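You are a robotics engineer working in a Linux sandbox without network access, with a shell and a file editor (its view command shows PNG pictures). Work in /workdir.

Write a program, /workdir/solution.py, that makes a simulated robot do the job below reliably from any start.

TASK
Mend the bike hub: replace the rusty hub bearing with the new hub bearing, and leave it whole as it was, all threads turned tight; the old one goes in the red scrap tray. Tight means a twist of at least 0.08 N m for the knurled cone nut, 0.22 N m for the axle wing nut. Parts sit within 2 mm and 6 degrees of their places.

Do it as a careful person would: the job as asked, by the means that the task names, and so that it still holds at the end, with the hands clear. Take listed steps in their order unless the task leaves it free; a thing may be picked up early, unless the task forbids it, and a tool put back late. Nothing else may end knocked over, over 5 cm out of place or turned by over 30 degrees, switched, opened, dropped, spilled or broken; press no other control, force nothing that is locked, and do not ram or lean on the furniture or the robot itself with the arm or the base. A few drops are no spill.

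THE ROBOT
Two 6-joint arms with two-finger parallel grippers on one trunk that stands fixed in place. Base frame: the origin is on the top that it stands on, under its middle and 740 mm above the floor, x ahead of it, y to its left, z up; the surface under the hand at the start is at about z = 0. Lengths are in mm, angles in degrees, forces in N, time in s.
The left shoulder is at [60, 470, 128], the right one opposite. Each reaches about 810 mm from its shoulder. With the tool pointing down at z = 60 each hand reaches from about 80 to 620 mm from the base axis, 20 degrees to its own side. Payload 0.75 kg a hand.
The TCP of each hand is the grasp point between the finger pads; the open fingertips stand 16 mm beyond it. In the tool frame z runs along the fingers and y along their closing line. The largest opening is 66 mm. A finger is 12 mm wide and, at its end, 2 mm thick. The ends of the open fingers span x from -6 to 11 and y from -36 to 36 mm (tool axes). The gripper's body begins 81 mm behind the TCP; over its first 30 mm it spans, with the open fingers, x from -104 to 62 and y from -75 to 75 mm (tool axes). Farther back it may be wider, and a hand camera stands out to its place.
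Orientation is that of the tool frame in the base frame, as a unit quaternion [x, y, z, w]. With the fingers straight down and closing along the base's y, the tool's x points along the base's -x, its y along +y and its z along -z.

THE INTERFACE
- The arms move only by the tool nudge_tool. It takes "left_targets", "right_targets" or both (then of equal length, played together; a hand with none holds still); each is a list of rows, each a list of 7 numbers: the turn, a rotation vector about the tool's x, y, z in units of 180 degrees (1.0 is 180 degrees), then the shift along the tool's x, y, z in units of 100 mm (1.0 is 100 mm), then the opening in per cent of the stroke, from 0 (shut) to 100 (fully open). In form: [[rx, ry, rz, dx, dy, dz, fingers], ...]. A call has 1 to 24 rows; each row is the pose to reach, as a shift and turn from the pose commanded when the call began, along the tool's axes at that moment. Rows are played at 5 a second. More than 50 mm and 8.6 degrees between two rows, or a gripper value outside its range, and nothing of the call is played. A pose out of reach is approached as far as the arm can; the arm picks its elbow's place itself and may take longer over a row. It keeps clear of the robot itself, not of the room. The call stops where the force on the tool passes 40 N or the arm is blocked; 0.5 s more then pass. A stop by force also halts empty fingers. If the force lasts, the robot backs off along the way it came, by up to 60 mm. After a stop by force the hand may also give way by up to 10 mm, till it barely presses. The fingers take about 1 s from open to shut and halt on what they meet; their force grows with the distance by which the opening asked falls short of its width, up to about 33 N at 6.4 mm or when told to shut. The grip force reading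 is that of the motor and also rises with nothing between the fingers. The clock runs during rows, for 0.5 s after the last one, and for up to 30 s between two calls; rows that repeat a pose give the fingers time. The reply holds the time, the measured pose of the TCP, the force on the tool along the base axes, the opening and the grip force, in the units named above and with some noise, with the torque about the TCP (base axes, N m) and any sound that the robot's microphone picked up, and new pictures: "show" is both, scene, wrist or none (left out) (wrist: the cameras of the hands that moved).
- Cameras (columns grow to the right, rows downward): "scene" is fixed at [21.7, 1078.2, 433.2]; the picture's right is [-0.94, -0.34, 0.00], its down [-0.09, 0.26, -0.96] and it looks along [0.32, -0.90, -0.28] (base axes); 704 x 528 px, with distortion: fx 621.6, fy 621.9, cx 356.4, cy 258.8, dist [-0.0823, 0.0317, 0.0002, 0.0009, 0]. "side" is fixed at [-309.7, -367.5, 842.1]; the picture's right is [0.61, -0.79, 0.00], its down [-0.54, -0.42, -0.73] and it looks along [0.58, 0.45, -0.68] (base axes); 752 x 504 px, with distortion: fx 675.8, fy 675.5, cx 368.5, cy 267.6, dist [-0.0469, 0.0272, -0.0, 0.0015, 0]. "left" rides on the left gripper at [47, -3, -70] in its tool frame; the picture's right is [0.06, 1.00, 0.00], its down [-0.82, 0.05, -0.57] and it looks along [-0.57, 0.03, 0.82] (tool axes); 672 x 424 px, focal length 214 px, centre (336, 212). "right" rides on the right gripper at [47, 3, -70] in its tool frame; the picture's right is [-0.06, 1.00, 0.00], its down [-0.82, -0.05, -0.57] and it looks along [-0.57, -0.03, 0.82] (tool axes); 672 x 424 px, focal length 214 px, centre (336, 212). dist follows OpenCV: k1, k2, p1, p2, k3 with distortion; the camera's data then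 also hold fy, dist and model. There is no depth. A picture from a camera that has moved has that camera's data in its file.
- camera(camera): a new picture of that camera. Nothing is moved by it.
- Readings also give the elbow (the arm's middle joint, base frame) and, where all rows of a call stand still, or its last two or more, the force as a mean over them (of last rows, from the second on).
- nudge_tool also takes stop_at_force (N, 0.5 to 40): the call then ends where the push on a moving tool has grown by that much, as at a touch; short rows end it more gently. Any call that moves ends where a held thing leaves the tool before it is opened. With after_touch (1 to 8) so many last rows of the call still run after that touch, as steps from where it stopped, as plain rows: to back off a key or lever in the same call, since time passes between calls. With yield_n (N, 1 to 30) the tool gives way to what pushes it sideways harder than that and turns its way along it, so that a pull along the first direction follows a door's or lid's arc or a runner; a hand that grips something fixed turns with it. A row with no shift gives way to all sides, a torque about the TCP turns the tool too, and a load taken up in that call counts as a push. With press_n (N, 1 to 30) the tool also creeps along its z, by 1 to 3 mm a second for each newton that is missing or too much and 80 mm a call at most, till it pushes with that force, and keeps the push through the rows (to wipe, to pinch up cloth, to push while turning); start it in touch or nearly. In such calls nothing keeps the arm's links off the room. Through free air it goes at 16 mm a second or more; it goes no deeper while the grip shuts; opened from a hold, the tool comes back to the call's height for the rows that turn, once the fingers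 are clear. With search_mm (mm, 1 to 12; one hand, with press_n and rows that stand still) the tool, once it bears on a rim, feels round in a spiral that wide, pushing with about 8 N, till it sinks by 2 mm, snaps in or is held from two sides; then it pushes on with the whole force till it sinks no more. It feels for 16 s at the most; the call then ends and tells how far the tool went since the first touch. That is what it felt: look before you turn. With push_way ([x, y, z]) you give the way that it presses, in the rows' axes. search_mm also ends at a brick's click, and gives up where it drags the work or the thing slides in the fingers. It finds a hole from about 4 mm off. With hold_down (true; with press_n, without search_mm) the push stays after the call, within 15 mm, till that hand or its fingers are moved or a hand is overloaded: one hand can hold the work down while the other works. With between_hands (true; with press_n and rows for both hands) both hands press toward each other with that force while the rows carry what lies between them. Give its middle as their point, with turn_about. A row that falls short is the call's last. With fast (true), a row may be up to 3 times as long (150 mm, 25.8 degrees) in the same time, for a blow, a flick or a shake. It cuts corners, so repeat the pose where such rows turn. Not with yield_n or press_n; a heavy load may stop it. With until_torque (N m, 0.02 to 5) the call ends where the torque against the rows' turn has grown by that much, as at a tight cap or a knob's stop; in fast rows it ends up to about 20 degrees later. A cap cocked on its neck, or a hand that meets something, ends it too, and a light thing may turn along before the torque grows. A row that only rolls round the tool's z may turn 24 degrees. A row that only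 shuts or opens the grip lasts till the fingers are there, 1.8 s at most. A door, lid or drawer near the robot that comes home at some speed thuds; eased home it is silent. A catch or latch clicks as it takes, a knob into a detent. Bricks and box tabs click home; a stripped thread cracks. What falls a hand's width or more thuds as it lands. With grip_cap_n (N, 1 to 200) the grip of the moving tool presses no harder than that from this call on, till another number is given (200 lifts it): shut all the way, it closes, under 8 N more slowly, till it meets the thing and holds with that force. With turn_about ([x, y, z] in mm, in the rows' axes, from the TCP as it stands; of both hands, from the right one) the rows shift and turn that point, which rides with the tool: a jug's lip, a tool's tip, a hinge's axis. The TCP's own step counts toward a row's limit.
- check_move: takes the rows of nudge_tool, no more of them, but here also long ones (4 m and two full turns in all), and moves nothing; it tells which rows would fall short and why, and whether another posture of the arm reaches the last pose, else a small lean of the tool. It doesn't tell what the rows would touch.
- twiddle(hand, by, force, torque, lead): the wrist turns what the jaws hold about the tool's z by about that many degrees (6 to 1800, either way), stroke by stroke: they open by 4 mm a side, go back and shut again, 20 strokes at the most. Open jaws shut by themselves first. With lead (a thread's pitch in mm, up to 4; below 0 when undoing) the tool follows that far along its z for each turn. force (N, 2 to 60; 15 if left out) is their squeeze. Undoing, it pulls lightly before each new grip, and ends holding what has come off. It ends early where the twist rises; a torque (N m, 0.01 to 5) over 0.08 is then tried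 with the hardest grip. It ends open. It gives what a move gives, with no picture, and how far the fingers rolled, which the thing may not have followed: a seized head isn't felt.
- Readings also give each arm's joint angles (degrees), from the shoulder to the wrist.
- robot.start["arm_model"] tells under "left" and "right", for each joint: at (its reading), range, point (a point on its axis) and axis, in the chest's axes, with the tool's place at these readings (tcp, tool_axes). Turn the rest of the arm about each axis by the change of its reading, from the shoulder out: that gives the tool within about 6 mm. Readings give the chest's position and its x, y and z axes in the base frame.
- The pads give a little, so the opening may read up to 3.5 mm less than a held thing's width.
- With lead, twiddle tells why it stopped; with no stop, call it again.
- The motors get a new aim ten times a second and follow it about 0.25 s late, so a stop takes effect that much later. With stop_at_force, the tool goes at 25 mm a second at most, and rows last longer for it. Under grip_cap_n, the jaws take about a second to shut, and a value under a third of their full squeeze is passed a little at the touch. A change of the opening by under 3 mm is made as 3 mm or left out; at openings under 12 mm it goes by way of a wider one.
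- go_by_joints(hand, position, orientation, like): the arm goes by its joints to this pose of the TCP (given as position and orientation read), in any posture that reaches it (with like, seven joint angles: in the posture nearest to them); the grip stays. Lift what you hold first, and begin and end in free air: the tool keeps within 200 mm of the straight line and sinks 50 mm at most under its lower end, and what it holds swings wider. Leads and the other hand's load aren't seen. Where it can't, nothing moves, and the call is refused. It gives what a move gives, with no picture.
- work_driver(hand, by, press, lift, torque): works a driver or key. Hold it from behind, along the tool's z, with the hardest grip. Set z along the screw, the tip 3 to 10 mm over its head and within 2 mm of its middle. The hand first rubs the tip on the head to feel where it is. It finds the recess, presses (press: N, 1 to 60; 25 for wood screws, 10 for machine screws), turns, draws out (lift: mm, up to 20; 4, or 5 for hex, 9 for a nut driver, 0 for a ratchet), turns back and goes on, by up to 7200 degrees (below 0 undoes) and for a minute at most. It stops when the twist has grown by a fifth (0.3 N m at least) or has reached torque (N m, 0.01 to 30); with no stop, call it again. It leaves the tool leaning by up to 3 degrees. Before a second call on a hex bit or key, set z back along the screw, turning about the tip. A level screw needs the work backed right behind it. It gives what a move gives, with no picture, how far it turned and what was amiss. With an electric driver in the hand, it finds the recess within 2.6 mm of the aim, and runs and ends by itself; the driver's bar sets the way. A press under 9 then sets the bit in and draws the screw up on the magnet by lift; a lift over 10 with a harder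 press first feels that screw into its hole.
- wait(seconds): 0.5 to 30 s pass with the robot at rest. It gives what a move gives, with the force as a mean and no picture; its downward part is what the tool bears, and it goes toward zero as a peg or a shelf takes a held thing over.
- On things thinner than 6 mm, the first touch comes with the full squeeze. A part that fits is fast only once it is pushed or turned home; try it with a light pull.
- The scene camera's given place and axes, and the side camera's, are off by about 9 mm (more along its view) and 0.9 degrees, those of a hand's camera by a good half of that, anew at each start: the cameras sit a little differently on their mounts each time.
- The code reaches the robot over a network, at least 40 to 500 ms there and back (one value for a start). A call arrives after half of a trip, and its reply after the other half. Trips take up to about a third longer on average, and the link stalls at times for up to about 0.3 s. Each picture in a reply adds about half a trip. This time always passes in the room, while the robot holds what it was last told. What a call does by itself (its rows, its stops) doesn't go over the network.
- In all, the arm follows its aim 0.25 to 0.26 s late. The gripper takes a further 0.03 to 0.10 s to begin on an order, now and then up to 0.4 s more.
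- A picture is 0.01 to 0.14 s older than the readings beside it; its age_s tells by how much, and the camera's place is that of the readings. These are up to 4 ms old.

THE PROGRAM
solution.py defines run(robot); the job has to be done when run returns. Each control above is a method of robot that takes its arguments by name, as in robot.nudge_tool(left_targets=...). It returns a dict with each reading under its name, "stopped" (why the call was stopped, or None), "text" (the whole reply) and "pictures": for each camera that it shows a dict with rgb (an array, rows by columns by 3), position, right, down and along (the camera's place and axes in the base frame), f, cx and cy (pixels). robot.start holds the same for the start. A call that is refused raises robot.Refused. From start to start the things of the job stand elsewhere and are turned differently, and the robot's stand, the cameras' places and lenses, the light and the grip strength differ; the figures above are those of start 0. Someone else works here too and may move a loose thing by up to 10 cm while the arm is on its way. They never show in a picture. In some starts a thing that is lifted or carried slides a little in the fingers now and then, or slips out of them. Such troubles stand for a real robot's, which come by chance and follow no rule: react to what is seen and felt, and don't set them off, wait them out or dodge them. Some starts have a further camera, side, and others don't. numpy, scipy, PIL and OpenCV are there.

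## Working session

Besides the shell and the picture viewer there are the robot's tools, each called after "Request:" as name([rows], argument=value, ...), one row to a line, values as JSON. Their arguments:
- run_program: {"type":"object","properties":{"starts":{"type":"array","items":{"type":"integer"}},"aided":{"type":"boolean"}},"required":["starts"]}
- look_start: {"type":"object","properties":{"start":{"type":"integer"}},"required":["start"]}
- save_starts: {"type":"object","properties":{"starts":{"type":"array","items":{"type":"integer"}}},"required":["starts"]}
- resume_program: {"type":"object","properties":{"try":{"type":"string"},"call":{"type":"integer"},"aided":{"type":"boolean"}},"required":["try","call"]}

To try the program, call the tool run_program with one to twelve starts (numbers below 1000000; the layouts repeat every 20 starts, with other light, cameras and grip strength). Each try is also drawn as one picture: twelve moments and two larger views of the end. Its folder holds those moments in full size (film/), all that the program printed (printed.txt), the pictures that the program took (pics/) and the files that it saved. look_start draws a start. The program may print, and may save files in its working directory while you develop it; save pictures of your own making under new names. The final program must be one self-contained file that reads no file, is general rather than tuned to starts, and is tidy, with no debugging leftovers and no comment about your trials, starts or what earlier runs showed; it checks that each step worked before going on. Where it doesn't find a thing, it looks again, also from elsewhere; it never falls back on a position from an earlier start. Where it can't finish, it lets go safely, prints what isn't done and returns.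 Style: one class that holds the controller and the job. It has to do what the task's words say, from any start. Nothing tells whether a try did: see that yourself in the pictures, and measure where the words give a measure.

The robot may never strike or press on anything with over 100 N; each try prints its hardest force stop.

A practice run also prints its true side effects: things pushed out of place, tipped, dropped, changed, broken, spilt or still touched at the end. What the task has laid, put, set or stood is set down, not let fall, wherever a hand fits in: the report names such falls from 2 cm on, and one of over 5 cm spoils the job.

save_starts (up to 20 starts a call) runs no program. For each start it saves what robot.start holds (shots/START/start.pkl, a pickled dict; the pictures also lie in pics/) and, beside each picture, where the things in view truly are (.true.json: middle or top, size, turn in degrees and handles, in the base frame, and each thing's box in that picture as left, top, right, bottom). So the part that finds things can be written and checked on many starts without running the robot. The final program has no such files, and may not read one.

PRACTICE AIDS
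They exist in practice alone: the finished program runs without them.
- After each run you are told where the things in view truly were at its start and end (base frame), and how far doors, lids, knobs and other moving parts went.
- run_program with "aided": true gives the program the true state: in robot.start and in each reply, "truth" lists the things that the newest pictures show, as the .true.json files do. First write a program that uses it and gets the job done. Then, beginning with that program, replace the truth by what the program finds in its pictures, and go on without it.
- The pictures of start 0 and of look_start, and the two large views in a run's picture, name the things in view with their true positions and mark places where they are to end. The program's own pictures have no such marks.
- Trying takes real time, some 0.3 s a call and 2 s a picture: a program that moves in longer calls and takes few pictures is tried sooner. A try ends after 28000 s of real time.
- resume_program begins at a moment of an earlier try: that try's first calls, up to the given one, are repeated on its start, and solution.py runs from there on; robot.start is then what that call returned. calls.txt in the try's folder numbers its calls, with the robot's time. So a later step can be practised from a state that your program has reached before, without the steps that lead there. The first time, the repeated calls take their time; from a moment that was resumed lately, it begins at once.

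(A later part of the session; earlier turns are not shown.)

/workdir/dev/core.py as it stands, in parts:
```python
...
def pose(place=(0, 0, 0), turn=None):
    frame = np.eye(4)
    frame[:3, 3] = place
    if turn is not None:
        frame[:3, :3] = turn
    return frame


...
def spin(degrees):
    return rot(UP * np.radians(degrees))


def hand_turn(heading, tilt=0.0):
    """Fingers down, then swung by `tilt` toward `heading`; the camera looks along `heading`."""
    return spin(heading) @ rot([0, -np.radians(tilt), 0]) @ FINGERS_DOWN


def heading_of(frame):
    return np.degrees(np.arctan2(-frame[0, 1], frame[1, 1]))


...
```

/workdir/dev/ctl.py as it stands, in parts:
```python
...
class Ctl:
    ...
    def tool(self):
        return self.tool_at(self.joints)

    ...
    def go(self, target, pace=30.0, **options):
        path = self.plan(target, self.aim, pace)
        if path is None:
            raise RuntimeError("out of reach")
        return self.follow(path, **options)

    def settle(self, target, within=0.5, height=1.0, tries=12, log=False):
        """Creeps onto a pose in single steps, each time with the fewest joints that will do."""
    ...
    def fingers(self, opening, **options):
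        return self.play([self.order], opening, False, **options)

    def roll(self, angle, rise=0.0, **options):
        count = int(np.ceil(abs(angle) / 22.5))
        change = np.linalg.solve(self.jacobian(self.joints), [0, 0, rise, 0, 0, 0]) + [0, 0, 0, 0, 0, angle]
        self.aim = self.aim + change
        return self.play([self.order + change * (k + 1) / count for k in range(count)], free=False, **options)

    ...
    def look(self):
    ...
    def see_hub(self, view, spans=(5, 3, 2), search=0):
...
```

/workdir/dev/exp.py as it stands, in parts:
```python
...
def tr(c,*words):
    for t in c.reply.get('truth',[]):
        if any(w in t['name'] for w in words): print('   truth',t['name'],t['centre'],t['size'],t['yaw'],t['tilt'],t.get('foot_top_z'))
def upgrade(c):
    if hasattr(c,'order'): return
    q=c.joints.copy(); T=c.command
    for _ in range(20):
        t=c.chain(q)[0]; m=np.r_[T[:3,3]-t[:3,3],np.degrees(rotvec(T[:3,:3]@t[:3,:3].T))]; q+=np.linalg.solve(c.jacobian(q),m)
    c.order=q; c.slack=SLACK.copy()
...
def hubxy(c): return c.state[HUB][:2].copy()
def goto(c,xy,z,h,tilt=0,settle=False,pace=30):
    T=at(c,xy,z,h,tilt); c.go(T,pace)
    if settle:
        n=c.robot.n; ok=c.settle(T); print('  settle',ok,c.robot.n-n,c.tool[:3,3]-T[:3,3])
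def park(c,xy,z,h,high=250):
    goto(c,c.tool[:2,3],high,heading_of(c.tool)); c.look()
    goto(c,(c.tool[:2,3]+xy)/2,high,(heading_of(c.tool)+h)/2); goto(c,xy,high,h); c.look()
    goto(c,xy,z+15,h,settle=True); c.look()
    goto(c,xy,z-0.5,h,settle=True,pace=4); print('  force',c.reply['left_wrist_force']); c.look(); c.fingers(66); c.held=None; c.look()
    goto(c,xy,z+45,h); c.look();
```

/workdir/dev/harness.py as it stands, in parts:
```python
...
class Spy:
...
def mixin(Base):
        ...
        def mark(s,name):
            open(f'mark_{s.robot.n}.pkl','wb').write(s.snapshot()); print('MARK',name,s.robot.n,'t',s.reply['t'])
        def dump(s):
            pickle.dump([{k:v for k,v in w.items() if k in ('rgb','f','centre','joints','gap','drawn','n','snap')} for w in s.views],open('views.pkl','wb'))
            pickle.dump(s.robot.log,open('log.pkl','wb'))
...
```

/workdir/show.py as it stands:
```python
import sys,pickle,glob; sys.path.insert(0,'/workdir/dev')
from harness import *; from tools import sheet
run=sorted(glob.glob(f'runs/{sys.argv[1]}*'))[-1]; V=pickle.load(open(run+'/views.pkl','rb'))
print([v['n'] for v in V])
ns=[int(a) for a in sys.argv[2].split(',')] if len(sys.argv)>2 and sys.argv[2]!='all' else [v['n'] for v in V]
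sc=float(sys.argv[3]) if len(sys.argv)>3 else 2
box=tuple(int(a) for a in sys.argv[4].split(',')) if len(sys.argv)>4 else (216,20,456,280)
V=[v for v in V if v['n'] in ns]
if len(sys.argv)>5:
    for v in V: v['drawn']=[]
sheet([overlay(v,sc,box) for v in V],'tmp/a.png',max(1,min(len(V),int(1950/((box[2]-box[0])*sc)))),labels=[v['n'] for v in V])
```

Request:
resume_program(try="004_start0", call=17)

```text
start 0: the program ran to its end; ended at 102 s after 61 calls; force stops 0; side effects: none; picture: runs/012_start0/film.png
truly, at the start (base frame, mm): new hub bearing middle [209.0, 139.0, 5.0], turned 115.0 degrees; flanged hub shell middle [260.0, 100.0, 93.0], turned -90.0 degrees; three-lug sprocket middle [260.0, 100.0, 123.0], turned -90.0 degrees; axle spacer middle [260.0, 100.0, 150.0], turned -90.0 degrees; knurled cone nut middle [260.0, 100.0, 137.0], turned -90.0 degrees; axle wing nut middle [260.0, 100.0, 166.0], turned -90.0 degrees; scrap top [255.0, -190.0, 4.0], turned -90.0 degrees; red scrap tray middle [255.0, -190.0, 13.0], turned -90.0 degrees; bike hub leaflet middle [572.0, 400.0, 133.0], turned -104.0 degrees
truly, at the end (base frame, mm): new hub bearing middle [209.0, 139.0, 5.0], turned 115.0 degrees; flanged hub shell middle [260.0, 100.0, 93.0], turned -90.0 degrees; three-lug sprocket middle [260.0, 100.0, 123.0], turned -90.0 degrees; axle spacer middle [260.0, 100.0, 150.0], turned -90.0 degrees; knurled cone nut middle [260.0, 100.0, 137.0], turned -90.0 degrees; axle wing nut middle [260.0, 100.0, 166.0], turned -90.0 degrees; scrap top [255.0, -190.0, 4.0], turned -90.0 degrees; red scrap tray middle [255.0, -190.0, 13.0], turned -90.0 degrees; bike hub leaflet middle [572.0, 400.0, 133.0], turned -104.0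 degrees
.15  0.82 -2.67  0.11  0.19  0.02] bias [-0.1  -0.39  0.51  0.22 -0.16 -0.15] slack [0.13 0.67 0.33 0.09 0.17 0.1 ]
   miss [ 0.32 -0.02  0.29 -0.13 -0.03  0.09] bias [-0.07 -0.4   0.47  0.15 -0.17 -0.06] slack [0.13 0.67 0.32 0.09 0.18 0.1 ]
True 1 after [-0.43  0.14 -0.24]
   miss [ 0.79 -1.38  3.36 -0.3  -0.2   0.37] bias [-0.06 -0.31 -0.16  0.06  0.12  0.29] slack [0.13 0.67 0.36 0.09 0.2  0.13]
   miss [-0.35 -0.44  0.63  0.01 -0.13 -0.34] bias [ 0.05 -0.39 -0.14 -0.02  0.02  0.08] slack [0.13 0.67 0.36 0.09 0.19 0.11]
   miss [-0.07 -0.11  0.41  0.08 -0.21 -0.33] bias [ 0.04 -0.41 -0.16  0.01 -0.   -0.24] slack [0.13 0.67 0.36 0.09 0.19 0.13]
True 2 after [ 0.16  0.03 -0.23]
   miss [-0.68  0.53 -1.02  0.08  0.41  0.25] bias [-0.06 -0.4  -0.    0.31  0.05 -0.11] slack [0.12 0.67 0.38 0.09 0.18 0.13]
   miss [-0.35  0.13 -0.53  0.01  0.37  0.26] bias [-0.07 -0.36  0.05  0.42  0.07  0.14] slack [0.12 0.67 0.38 0.1  0.18 0.14]
True 1 after [ 0.24 -0.    0.49]
   miss [ 1.41 -1.31  0.18 -0.04 -0.44 -0.21] bias [ 0.02 -0.18 -0.22  0.09 -0.06  0.02] slack [0.11 0.68 0.4  0.09 0.18 0.13]
   miss [-0.43 -0.22  1.28 -0.18 -0.27  0.13] bias [ 0.06 -0.29 -0.3   0.13 -0.04  0.16] slack [0.11 0.68 0.4  0.09 0.18 0.12]
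   miss [-0.63  0.89  0.18 -0.01 -0.29 -0.16] bias [ 0.06 -0.4  -0.18  0.15  0.07 -0.  ] slack [0.11 0.68 0.39 0.09 0.18 0.11]
   miss [-0.46  0.72 -0.37 -0.1  -0.34 -0.15] bias [ 0.05 -0.43 -0.04  0.15  0.13 -0.18] slack [0.11 0.68 0.39 0.09 0.19 0.12]
   miss [-0.05 -0.11 -0.5  -0.32 -0.47  0.14] bias [ 0.05 -0.43 -0.02  0.15  0.08 -0.07] slack [0.11 0.68 0.39 0.09 0.18 0.12]
True 4 after [0.04 0.02 0.68]
   miss [ 0.04 -0.48 -0.46 -0.14  0.1  -0.07] bias [-0.   -0.39  0.01  0.29 -0.05 -0.17] slack [0.11 0.68 0.39 0.09 0.18 0.11]
True 0 after [0.25 0.09 0.76]
   miss [-0.29 -0.4   0.05  0.16  0.17  0.22] bias [ 0.02 -0.21 -0.24  0.36  0.22  0.06] slack [0.11 0.67 0.38 0.09 0.16 0.13]
True 0 after [ 0.18  0.53 -0.08]
   miss [ 0.9   0.48 -0.65  0.15 -0.1  -0.08] bias [ 0.01 -0.16 -0.19  0.17  0.2  -0.08] slack [0.11 0.67 0.38 0.09 0.16 0.14]
   miss [-0.15 -0.24  2.61 -0.59 -0.03  0.03] bias [-0.01 -0.46 -0.27  0.27  0.07 -0.05] slack [0.11 0.65 0.38 0.09 0.16 0.13]
   miss [ 0.22 -0.45  1.18 -0.69 -0.1   0.06] bias [-0.03 -0.47 -0.46  0.32  0.11 -0.05] slack [0.11 0.65 0.39 0.09 0.16 0.13]
   miss [-0.25  0.3  -0.12 -0.52 -0.01  0.05] bias [-0.02 -0.51 -0.35  0.33  0.04 -0.05] slack [0.11 0.65 0.38 0.09 0.16 0.13]
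True 3 after [ 0.25 -0.39  0.3 ]
```

```bash
cd /workdir; cut -c1-100 runs/012*/printed.txt | head -70
```

```text
resumed at 17 33.0 33.0
   miss [-1.03  0.34  1.98 -0.2   0.1  -0.07] bias [ 0.01 -0.22 -0.04  0.1   0.15 -0.05] slack [0.15
   miss [ 0.3  -0.72  0.43  0.12  0.05 -0.07] bias [ 0.02 -0.08 -0.29  0.11  0.27 -0.05] slack [0.15
   miss [ 0.18 -0.58  0.53  0.17  0.08 -0.08] bias [ 0.02 -0.08 -0.31  0.11  0.15 -0.05] slack [0.15
   miss [ 0.28 -0.5   0.44  0.19  0.08 -0.06] bias [ 0.01 -0.07 -0.3   0.11  0.01 -0.05] slack [0.15
   miss [ 0.62  0.15  0.38  0.39  0.06 -0.04] bias [-0.02 -0.04 -0.33  0.    0.02 -0.05] slack [0.15
   miss [ 0.16 -0.17  0.23  0.36  0.17 -0.06] bias [ 0.   -0.01 -0.35 -0.05  0.03 -0.05] slack [0.15
True 5 after [ 0.14  0.28 -0.05]
   miss [-1.3   0.04  1.   -0.57  0.11  0.12] bias [-0.01 -0.42  0.04  0.22 -0.37  0.07] slack [0.15
   miss [ 0.3   0.98  0.53 -0.33 -0.33  0.18] bias [-0.02 -0.43 -0.03  0.06 -0.14  0.2 ] slack [0.15
   miss [-0.07  0.01  0.48 -0.64 -0.12 -0.4 ] bias [-0.07 -0.43 -0.13  0.17 -0.07 -0.2 ] slack [0.15
True 2 after [ 0.18 -0.14 -0.27]
   miss [ 0.58 -1.5  -2.29  0.04 -0.13  0.  ] bias [ 0.01 -0.18 -0.1   0.05 -0.37 -0.14] slack [0.14
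   miss [-0.24 -0.59  0.78 -0.29 -0.32 -0.05] bias [ 0.06 -0.19 -0.24  0.03 -0.38 -0.14] slack [0.14
   miss [-0.81  0.72 -1.29  0.12 -0.21 -0.07] bias [ 0.08 -0.23  0.05  0.07 -0.38 -0.14] slack [0.14
   miss [-0.69  0.67 -0.2  -0.14 -0.35  0.24] bias [ 0.08 -0.27  0.09  0.16 -0.22  0.04] slack [0.14
   miss [-0.07 -0.76 -0.18 -0.56 -0.55 -0.17] bias [ 0.08 -0.28  0.11  0.23 -0.43 -0.13] slack [0.14
   miss [-0.3   1.03 -1.01 -0.16 -0.48  0.17] bias [ 0.06 -0.37  0.38  0.22 -0.45 -0.04] slack [0.14
   miss [-0.4   1.42 -0.72 -0.1  -0.45  0.18] bias [ 0.05 -0.32  0.37  0.22 -0.07  0.07] slack [0.14
   miss [ 0.9  -1.46 -0.57 -0.93 -0.86 -0.13] bias [ 0.06 -0.33  0.35  0.14 -0.53 -0.08] slack [0.14
   miss [-1.89  1.23 -0.4  -0.22 -0.07  0.03] bias [ 0.05 -0.37  0.39  0.44 -0.1  -0.08] slack [0.14
   miss [ 0.58 -0.91 -0.31 -0.82 -0.8  -0.04] bias [ 0.07 -0.36  0.36  0.37 -0.37 -0.17] slack [0.14
   miss [ 0.39 -0.05 -0.28 -0.59 -0.66  0.1 ] bias [ 0.03 -0.35  0.33  0.4  -0.43 -0.16] slack [0.14
True 10 after [-0.42  0.01  0.24]
   miss [-0.25  1.45  1.44 -0.01 -0.05  0.04] bias [-0.01 -0.62  0.45  0.35 -0.31 -0.16] slack [0.15
   miss [ 0.04 -0.3  -0.53  0.18  0.17  0.01] bias [ 0.01 -0.49  0.38  0.34 -0.25 -0.16] slack [0.15
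True 1 after [-0.15  0.43  0.58]
   miss [ 1.83 -0.08 -0.2  -0.13 -0.34 -0.03] bias [-0.08 -0.5   0.42  0.08 -0.52 -0.28] slack [0.14
   miss [ 0.11 -0.09 -0.21 -0.24  0.37  0.38] bias [-0.18 -0.5   0.43  0.29 -0.56 -0.01] slack [0.14
True 1 after [ 0.   -0.04  0.33]
   miss [ 0.12  0.25  1.34  0.37 -0.16 -0.04] bias [-0.08 -0.35 -0.02  0.01 -0.04  0.04] slack [0.13
   miss [-1.09 -0.3  -1.85  0.23  0.12 -0.29] bias [-0.05 -0.4   0.37  0.23 -0.34 -0.14] slack [0.13
   miss [ 0.15  0.28 -0.18  0.14 -0.42  0.22] bias [-0.03 -0.38  0.35  0.11 -0.28  0.05] slack [0.13
True 2 after [-0.18 -0.38  0.09]
   miss [-0.24  0.04  1.16  0.05  0.07 -0.33] bias [-0.03 -0.35  0.11  0.14  0.   -0.25] slack [0.13
   miss [-0.27 -0.09  0.8   0.19  0.16  0.16] bias [-0.02 -0.35 -0.    0.15  0.14 -0.09] slack [0.13
True 1 after [ 0.27  0.18 -0.8 ]
   miss [-0.15  0.82 -2.67  0.11  0.19  0.02] bias [-0.1  -0.39  0.51  0.22 -0.16 -0.15] slack [0.13
   miss [ 0.32 -0.02  0.29 -0.13 -0.03  0.09] bias [-0.07 -0.4   0.47  0.15 -0.17 -0.06] slack [0.13
True 1 after [-0.43  0.14 -0.24]
   miss [ 0.79 -1.38  3.36 -0.3  -0.2   0.37] bias [-0.06 -0.31 -0.16  0.06  0.12  0.29] slack [0.13
   miss [-0.35 -0.44  0.63  0.01 -0.13 -0.34] bias [ 0.05 -0.39 -0.14 -0.02  0.02  0.08] slack [0.13
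   miss [-0.07 -0.11  0.41  0.08 -0.21 -0.33] bias [ 0.04 -0.41 -0.16  0.01 -0.   -0.24] slack [0.13
True 2 after [ 0.16  0.03 -0.23]
   miss [-0.68  0.53 -1.02  0.08  0.41  0.25] bias [-0.06 -0.4  -0.    0.31  0.05 -0.11] slack [0.12
   miss [-0.35  0.13 -0.53  0.01  0.37  0.26] bias [-0.07 -0.36  0.05  0.42  0.07  0.14] slack [0.12
True 1 after [ 0.24 -0.    0.49]
   miss [ 1.41 -1.31  0.18 -0.04 -0.44 -0.21] bias [ 0.02 -0.18 -0.22  0.09 -0.06  0.02] slack [0.11
   miss [-0.43 -0.22  1.28 -0.18 -0.27  0.13] bias [ 0.06 -0.29 -0.3   0.13 -0.04  0.16] slack [0.11
   miss [-0.63  0.89  0.18 -0.01 -0.29 -0.16] bias [ 0.06 -0.4  -0.18  0.15  0.07 -0.  ] slack [0.11
   miss [-0.46  0.72 -0.37 -0.1  -0.34 -0.15] bias [ 0.05 -0.43 -0.04  0.15  0.13 -0.18] slack [0.11
   miss [-0.05 -0.11 -0.5  -0.32 -0.47  0.14] bias [ 0.05 -0.43 -0.02  0.15  0.08 -0.07] slack [0.11
True 4 after [0.04 0.02 0.68]
   miss [ 0.04 -0.48 -0.46 -0.14  0.1  -0.07] bias [-0.   -0.39  0.01  0.29 -0.05 -0.17] slack [0.11
True 0 after [0.25 0.09 0.76]
   miss [-0.29 -0.4   0.05  0.16  0.17  0.22] bias [ 0.02 -0.21 -0.24  0.36  0.22  0.06] slack [0.11
True 0 after [ 0.18  0.53 -0.08]
   miss [ 0.9   0.48 -0.65  0.15 -0.1  -0.08] bias [ 0.01 -0.16 -0.19  0.17  0.2  -0.08] slack [0.11
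   miss [-0.15 -0.24  2.61 -0.59 -0.03  0.03] bias [-0.01 -0.46 -0.27  0.27  0.07 -0.05] slack [0.11
   miss [ 0.22 -0.45  1.18 -0.69 -0.1   0.06] bias [-0.03 -0.47 -0.46  0.32  0.11 -0.05] slack [0.11
   miss [-0.25  0.3  -0.12 -0.52 -0.01  0.05] bias [-0.02 -0.51 -0.35  0.33  0.04 -0.05] slack [0.11
True 3 after [ 0.25 -0.39  0.3 ]
```

```bash
cd /workdir; ls shots/0 shots/0/pics; cat > tmp/lay.py <<'E'
import json,glob,numpy as np,cv2
def truth(s):
    T={}
    for f in glob.glob(f'/workdir/shots/{s}/pics/*.true.json'):
        d=json.load(open(f)); d=d if isinstance(d,list) else d.get('things',d)
        for t in d: T.setdefault(t['name'],t)
    return T
if __name__=='__main__':
    S=np.full((4*480,5*400,3),255,np.uint8)
    for s in range(20):
        T=truth(s); ox,oy=(s%5)*400,(s//5)*480
        P=lambda x,y:(int(ox+(x+130)*.45),int(oy+(680-y)*.45))
        def box(t,col):
            a=np.radians(t['yaw']); R=np.array([[np.cos(a),-np.sin(a)],[np.sin(a),np.cos(a)]])
            q=np.array([[1,1],[-1,1],[-1,-1],[1,-1]])*np.array(t['size'][:2])/2@R.T+t['centre'][:2]
            cv2.polylines(S,[np.array([P(*p) for p in q])],True,col,1); return q
        h=np.array([t for k,t in T.items() if 'wing' in k or 'sprocket' in k][0]['centre'][:2])
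        box(dict(yaw=0,size=[70,110],centre=list(h)),(255,0,0)); cv2.circle(S,P(*h),int(130*.45),(200,200,200),1)
        cv2.circle(S,P(0,0),22,(0,0,0),1); cv2.circle(S,P(60,470),45,(0,0,0),1)
        if 'red scrap tray' in T: box(T['red scrap tray'],(0,0,255))
        if 'new hub bearing' in T: cv2.circle(S,P(*T['new hub bearing']['centre'][:2]),7,(255,100,0),-1)
        if 'bike hub leaflet' in T:
            t=T['bike hub leaflet']; q=box(t,(0,150,0)); cv2.line(S,P(*q[2]),P(*q[3]),(0,150,0),3)
            out=[]
            for z in (0,100,140,200,231,265):
                a=q[2]+(q[1]-q[2])*z/265; b=q[3]+(q[0]-q[3])*z/265
                out.append(round(min(np.linalg.norm(a+(b-a)*u-h) for u in np.linspace(0,1,100))))
            print(s,h,t['yaw'],out)
        cv2.putText(S,str(s),(ox+5,oy+20),0,.7,(0,0,0),2); cv2.rectangle(S,(ox,oy),(ox+399,oy+479),(150,150,150))
    cv2.imwrite('/workdir/tmp/a.png',S)
E
python3 tmp/lay.py
```

```text
shots/0:
pics
start.pkl

shots/0/pics:
000_left.json
000_left.png
000_left.true.json
000_right.json
000_right.png
000_right.true.json
000_scene.json
000_scene.png
000_scene.true.json
000_side.json
000_side.png
000_side.true.json
0 [260. 100.] -104.0 [206, 259, 283, 320, 340, 362]
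1 [160. 150.] -97.0 [181, 209, 226, 256, 272, 291]
2 [110.  50.] -107.0 [143, 189, 212, 248, 268, 290]
3 [160. 100.] -98.0 [172, 191, 206, 233, 249, 267]
4 [210. 150.] -88.0 [154, 226, 256, 299, 322, 347]
5 [260. 200.] -90.0 [207, 279, 308, 351, 374, 399]
6 [210.  50.] -100.0 [102, 175, 204, 247, 270, 295]
7 [210. 150.] -100.0 [199, 209, 219, 241, 254, 270]
8 [210. 150.] -98.0 [187, 221, 240, 271, 289, 309]
9 [160. 100.] -104.0 [155, 206, 229, 267, 287, 310]
10 [260. 150.] -89.0 [184, 232, 254, 290, 309, 331]
11 [160. 150.] -94.0 [68, 141, 170, 214, 237, 261]
12 [260. 100.] -94.0 [169, 230, 256, 296, 317, 341]
13 [210. 150.] -89.0 [164, 227, 253, 294, 315, 339]
14 [260. 100.] -90.0 [160, 203, 225, 260, 279, 301]
15 [210.  50.] -86.0 [189, 262, 291, 335, 358, 382]
16 [160. 200.] -110.0 [174, 222, 245, 281, 300, 322]
17 [210. 200.] -108.0 [139, 188, 211, 248, 268, 291]
18 [260. 100.] -93.0 [230, 303, 332, 375, 398, 423]
19 [260. 100.] -81.0 [153, 225, 254, 298, 321, 345]
```

View /workdir/tmp/a.png

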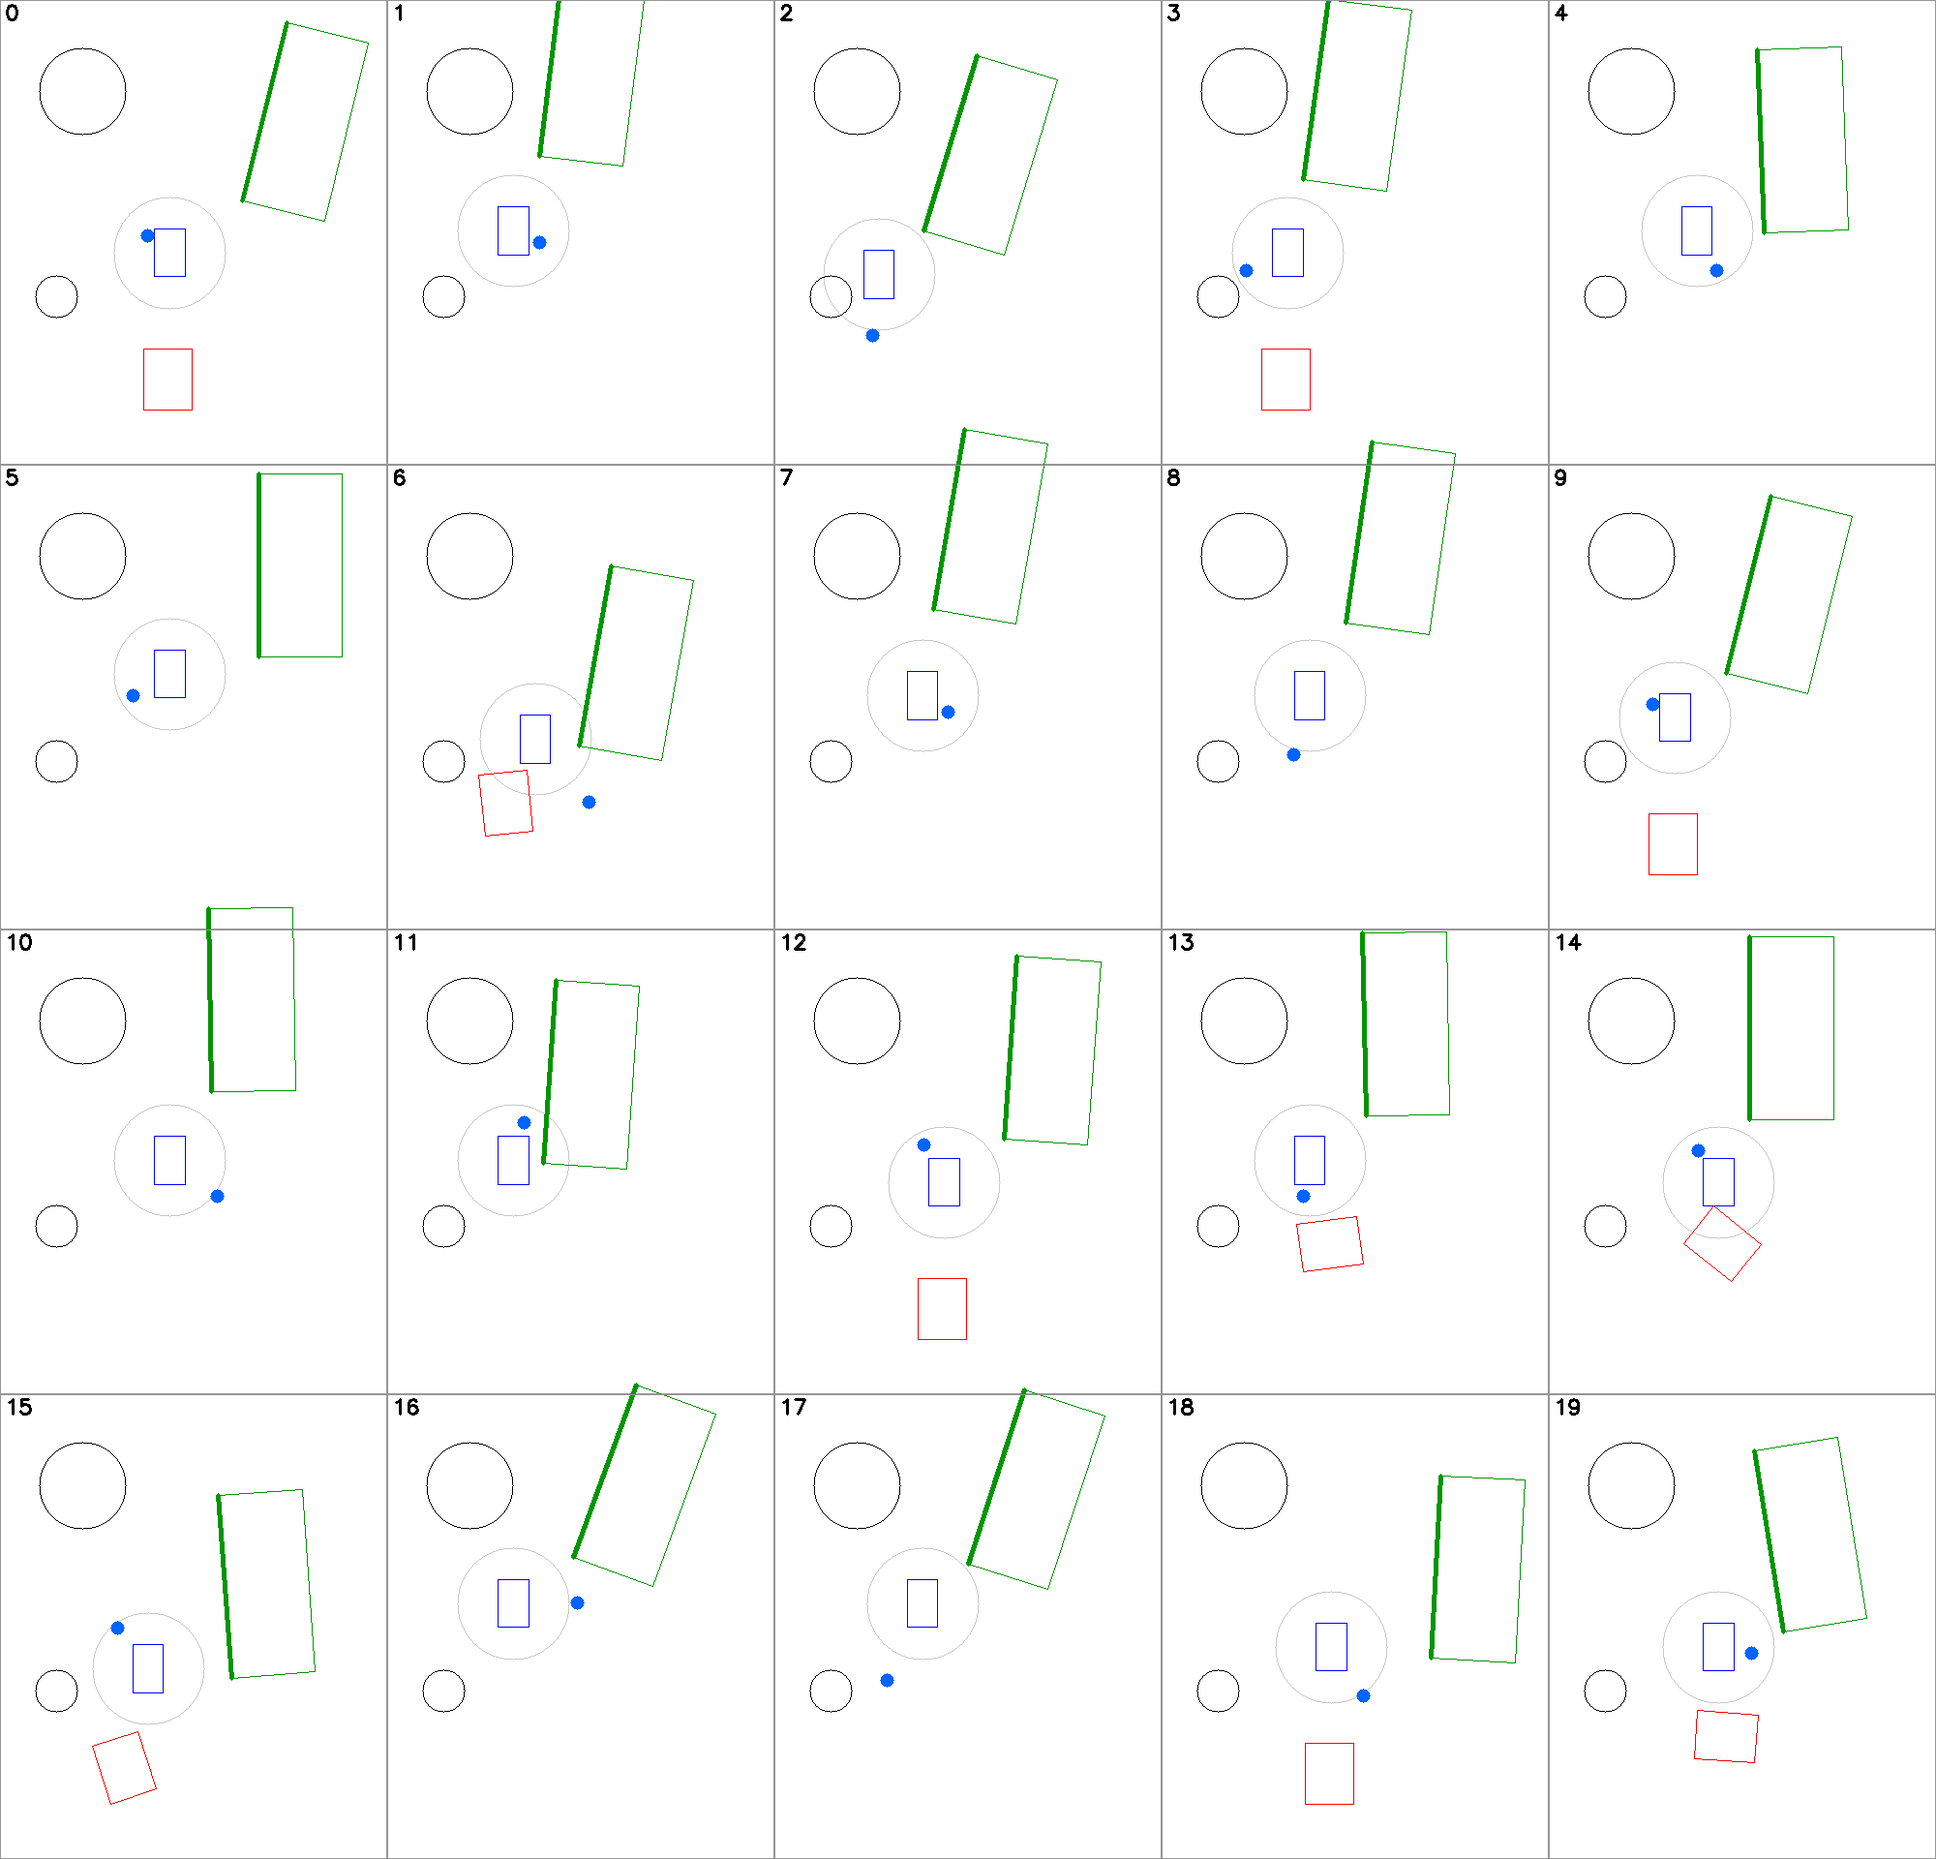

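```bash
cd /workdir; echo /workdir/runs/007_start0/mark_213.pkl > resume.txt
cat > solution.py <<'E'
import sys; sys.path.insert(0,'/workdir/dev')
from exp import *
def run(robot):
    c=mixin(Ctl)(robot); upgrade(c)
    try:
        c.bias=np.array([0,-.3,-.55,.2,.55,0]); z=150
        for k in range(12):
            c.fingers(50); c.roll(-160-c.joints[5])
            T=pose([*hubxy(c),z],hand_turn(heading_of(c.tool))); c.go(T); n=c.robot.n; c.settle(T,0.8,1.5); 
            if k%2==0: c.look(); tr(c,'cone','sprocket')
            c.fingers(0); print('grip',c.robot.n-n,c.gap,c.reply['left_wrist_force'],c.tool[:3,3])
            if k==0:
                for i in range(4): c.roll(5); print(c.reply['left_moment'])
            c.roll(160-c.joints[5],1.1); print(c.reply['left_moment'],c.joints[5],c.gap,c.tool[:3,3],c.reply['left_wrist_force']); z0=c.tool[2,3]
            c.aim=c.joints.copy(); c.go(pose(c.tool[:3,3]+[0,0,8],c.tool[:3,:3]),4,free=False)
            print('  pull',c.tool[2,3]-z0,c.reply['left_wrist_force'],c.gap,c.reply['stopped'])
            if c.tool[2,3]-z0>5: break
            c.aim=c.joints.copy(); c.go(pose([*hubxy(c),z0],c.tool[:3,:3]),free=False)
            z+=1.1
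        v=c.look(); tr(c,'cone'); c.mark('cone free')
    finally: c.dump()
E
```

```text
(no output)
```

Request:
resume_program(try="007_start0", call=213, aided=true)

```text
start 0: the program ran to its end; ended at 474 s after 67 calls; force stops 0; side effects: bh cone is still touched; picture: runs/013_start0/film.png
truly, at the start (base frame, mm): new hub bearing middle [209.0, 139.0, 5.0], turned 115.0 degrees; flanged hub shell middle [260.0, 100.0, 93.0], turned -90.0 degrees; three-lug sprocket middle [260.0, 100.0, 123.0], turned -90.0 degrees; axle spacer middle [260.0, 100.0, 150.0], turned -90.0 degrees; knurled cone nut middle [260.0, 100.0, 137.0], turned -90.0 degrees; axle wing nut middle [260.0, 100.0, 166.0], turned -90.0 degrees; scrap top [255.0, -190.0, 4.0], turned -90.0 degrees; red scrap tray middle [255.0, -190.0, 13.0], turned -90.0 degrees; bike hub leaflet middle [572.0, 400.0, 133.0], turned -104.0 degrees
truly, at the end (base frame, mm): new hub bearing middle [209.0, 139.0, 5.0], turned 115.0 degrees; flanged hub shell middle [260.0, 100.0, 93.0], turned -90.0 degrees; three-lug sprocket middle [260.0, 100.0, 123.0], turned -90.0 degrees; axle spacer middle [308.0, 228.0, 6.0], turned -60.0 degrees; knurled cone nut middle [260.0, 100.0, 150.0], turned -3.0 degrees; axle wing nut middle [358.0, 177.0, 10.0], turned 150.0 degrees; scrap top [255.0, -190.0, 4.0], turned -90.0 degrees; red scrap tray middle [255.0, -190.0, 13.0], turned -90.0 degrees; bike hub leaflet middle [572.0, 400.0, 133.0], turned -104.0 degrees
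resumed at 213 362.5 362.5
   truth three-lug sprocket [260.0, 100.0, 123.0] [69.0, 69.0, 12.0] -90.0 0 [117.0, 129.0]
   truth knurled cone nut [260.0, 100.0, 137.0] [39.0, 39.0, 15.0] -90.0 0 [129.0, 144.0]
grip 2 29.2 [-1.8, 4.8, 0.3] [253.93  99.32 150.4 ]
[-0.38, 0.04, -0.18]
[-0.45, 0.01, -0.15]
[-0.44, 0.06, -0.12]
[-0.42, -0.05, -0.06]
[-0.25, -0.04, -0.04] 160.1999962459084 29.2 [254.05  99.28 151.04] [-2.8, 7.8, 0.2]
  pull 2.458232869746098 [-1.3, 2.3, -18.8] 29.0 None
grip 1 28.4 [5.9, -11.5, -0.9] [254.47  98.92 149.99]
[0.15, 0.14, 0.02] 159.899991708134 28.4 [254.06  99.01 150.8 ] [6.1, -12.8, 1.2]
  pull 1.52529877749447 [2.8, -7.2, -16.4] 28.4 None
   truth three-lug sprocket [260.0, 100.0, 123.0] [69.0, 69.0, 12.0] -90.0 0 [117.0, 129.0]
   truth knurled cone nut [260.0, 100.0, 139.0] [39.0, 39.0, 15.0] -173.0 0 [131.0, 146.0]
grip 3 29.2 [-2.8, 6.4, -5.4] [253.92  99.38 153.19]
[-0.31, -0.19, -0.01] 159.50000413928169 29.2 [254.01  99.42 154.17] [-1.4, 2.8, -6.8]
  pull 3.0673477928832256 [-2.4, 3.7, -17.9] 28.4 None
grip 3 29.2 [1.4, -3.5, 0.5] [254.02  99.26 153.21]
[0.02, -0.11, -0.04] 159.00000908997544 29.2 [254.08  99.27 153.63] [-0.6, -1.0, -0.2]
  pull 4.134959511215385 [-3.9, 7.3, -18.7] 28.8 None
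   truth three-lug sprocket [260.0, 100.0, 123.0] [69.0, 69.0, 12.0] -90.0 0 [117.0, 129.0]
   truth knurled cone nut [260.0, 100.0, 141.0] [39.0, 39.0, 15.0] 124.0 0 [133.0, 148.0]
grip 5 29.2 [3.7, -8.5, 0.1] [254.68  98.71 155.03]
[0.2, -0.2, 0.0] 159.29999558082497 29.2 [254.16  98.66 155.81] [3.4, -6.3, -4.3]
  pull 2.646024647147243 [-4.3, 7.8, -22.3] 29.2 None
grip 4 28.4 [-1.9, 5.3, -1.0] [253.35  99.7  155.33]
[-0.19, -0.04, -0.05] 159.19999955097222 28.4 [253.99  99.71 156.33] [0.9, -1.2, 0.9]
  pull 1.2242515757164085 [1.7, -1.5, -22.8] 28.4 None
   truth three-lug sprocket [260.0, 100.0, 123.0] [69.0, 69.0, 12.0] -90.0 0 [117.0, 129.0]
   truth knurled cone nut [260.0, 100.0, 142.0] [39.0, 39.0, 15.0] 37.0 0 [135.0, 150.0]
grip 3 29.2 [2.0, -4.4, -0.8] [253.73  99.71 156.38]
[-0.05, 0.06, 0.03] 159.90000315906258 29.0 [253.94 100.   157.2 ] [1.8, -2.5, -0.4]
  pull 6.8000187309476985 [-0.8, 1.3, -8.4] 29.0 None
   truth knurled cone nut [260.0, 100.0, 150.0] [39.0, 39.0, 15.0] -3.0 1 [143.0, 158.0]
MARK cone free 280 t 473.5
```

```bash
cd /workdir; echo /workdir/runs/013_start0/mark_280.pkl > resume.txt
python3 - <<'E'
s=open('dev/exp.py').read()
s+='''
def lift(c,z,pace=5):
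    c.aim=c.joints.copy(); c.go(pose([*hubxy(c),z],hand_turn(heading_of(c.tool))),pace,free=False)
def tour(c,z=200):
    for h,t,b in ((-60,0,0),(-60,25,55),(-130,25,55),(10,25,55)):
        goto(c,hubxy(c)+spin(h)[:2,0]*-b,z,h,t); v=c.look(); print(c.see_hub(v),c.debug)
    goto(c,hubxy(c),z,-60)
'''
s=s.replace("goto(c,xy,z-0.5,h,settle=True,pace=4)","goto(c,xy,z-0.5,h,pace=4)")
open('dev/exp.py','w').write(s)
E
cat > solution.py <<'E'
import sys; sys.path.insert(0,'/workdir/dev')
from exp import *
def run(robot):
    c=mixin(Ctl)(robot); upgrade(c)
    try:
        c.stack.remove('cone'); lift(c,200); c.look(); tr(c,'cone')
        park(c,np.array([230,240.]),21,-30,230); tr(c,'cone')
        goto(c,[230,240],230,-60); tour(c)
        goto(c,hubxy(c),137,-60,settle=True,pace=8); v=c.look(); print(c.see_hub(v),c.debug)
        c.mark('around sprocket')
        c.fingers(0); print('gap',c.gap); c.look(); c.stack.remove('sprocket')
        lift(c,200); print(c.reply['left_wrist_force']); c.look(); tr(c,'sprocket','shell')
        park(c,np.array([380,90.]),20,-60,230); tr(c,'sprocket')
        goto(c,[380,90],230,-60); tour(c)
        goto(c,hubxy(c),133,-60,settle=True,pace=8); v=c.look(); print(c.see_hub(v),c.debug)
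        c.mark('around shell')
    finally: c.dump()
E
```

```text
(no output)
```

Request:
resume_program(try="013_start0", call=280, aided=true)

```text
start 0: the program ran to its end; ended at 591 s after 77 calls; force stops 0; side effects: none; picture: runs/014_start0/film.png
truly, at the start (base frame, mm): new hub bearing middle [209.0, 139.0, 5.0], turned 115.0 degrees; flanged hub shell middle [260.0, 100.0, 93.0], turned -90.0 degrees; three-lug sprocket middle [260.0, 100.0, 123.0], turned -90.0 degrees; axle spacer middle [260.0, 100.0, 150.0], turned -90.0 degrees; knurled cone nut middle [260.0, 100.0, 137.0], turned -90.0 degrees; axle wing nut middle [260.0, 100.0, 166.0], turned -90.0 degrees; scrap top [255.0, -190.0, 4.0], turned -90.0 degrees; red scrap tray middle [255.0, -190.0, 13.0], turned -90.0 degrees; bike hub leaflet middle [572.0, 400.0, 133.0], turned -104.0 degrees
truly, at the end (base frame, mm): new hub bearing middle [209.0, 139.0, 5.0], turned 115.0 degrees; flanged hub shell middle [261.0, 100.0, 93.0], turned -90.0 degrees; three-lug sprocket middle [385.0, 90.0, 6.0], turned -90.0 degrees; axle spacer middle [308.0, 228.0, 6.0], turned -60.0 degrees; knurled cone nut middle [236.0, 238.0, 8.0], turned -131.0 degrees; axle wing nut middle [358.0, 177.0, 10.0], turned 150.0 degrees; scrap top [255.0, -190.0, 4.0], turned -90.0 degrees; red scrap tray middle [255.0, -190.0, 13.0], turned -90.0 degrees; bike hub leaflet middle [572.0, 400.0, 133.0], turned -104.0 degrees
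resumed at 280 473.5 473.5
   truth knurled cone nut [259.0, 101.0, 182.0] [39.0, 39.0, 15.0] -3.0 1 [174.0, 190.0]
  settle True 10 [ 0.03  0.36 -0.26]
  force [0.0, 0.7, 8.4]
   truth knurled cone nut [236.0, 238.0, 8.0] [39.0, 39.0, 15.0] -131.0 0 [0.0, 15.0]
True (array([-0.02,  0.12,  0.05,  0.02,  0.02, -0.01]), np.float64(0.9569377990430622), 209)
True (array([ 0.22,  0.2 , -0.17, -0.06, -0.03,  0.03]), np.float64(0.9267241379310345), 232)
True (array([ 0.39, -0.46,  0.25,  0.04, -0.13,  0.05]), np.float64(0.8362831858407079), 226)
True (array([-0.27, -0.1 , -0.52,  0.04, -0.15,  0.01]), np.float64(0.9116465863453815), 249)
  settle True 4 [-0.36 -0.13 -0.81]
True (array([-0.07,  0.1 , -0.05,  0.07,  0.03, -0.08]), np.float64(0.9790575916230366), 191)
MARK around sprocket 321 t 534.9
gap 41.8
[1.0, -2.0, -8.0]
   truth flanged hub shell [261.0, 100.0, 93.0] [54.0, 54.0, 72.0] -90.0 0 [57.0, 129.0]
   truth three-lug sprocket [262.0, 100.0, 184.0] [69.0, 69.0, 12.0] -89.0 0 [178.0, 190.0]
  settle True 4 [-0.17  0.18  0.12]
  force [0.6, -1.1, 3.9]
   truth three-lug sprocket [385.0, 90.0, 6.0] [69.0, 69.0, 12.0] -90.0 0 [0.0, 12.0]
True (array([ 0.2 ,  0.22,  0.14, -0.03, -0.01, -0.  ]), np.float64(0.96), 100)
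True (array([ 0.44, -0.  , -0.49, -0.05, -0.  ,  0.02]), np.float64(0.8709677419354839), 124)
True (array([ 0.27, -0.68, -0.27, -0.1 ,  0.06,  0.05]), np.float64(0.8306451612903226), 124)
True (array([-0.25, -0.24, -0.33, -0.02, -0.04,  0.  ]), np.float64(0.9583333333333334), 144)
  settle True 3 [-0.24 -0.29  0.37]
True (array([ 0.11,  0.01,  0.17, -0.05,  0.01,  0.01]), np.float64(0.9215686274509803), 102)
MARK around shell 357 t 590.8
```

```bash
cd /workdir; python3 show.py 014 all 1.35 216,40,456,300 nodots
```

```text
[282, 284, 287, 299, 301, 303, 305, 308, 310, 312, 314, 321, 323, 325, 327, 330, 336, 338, 340, 342, 345, 347, 349, 351, 357]
```

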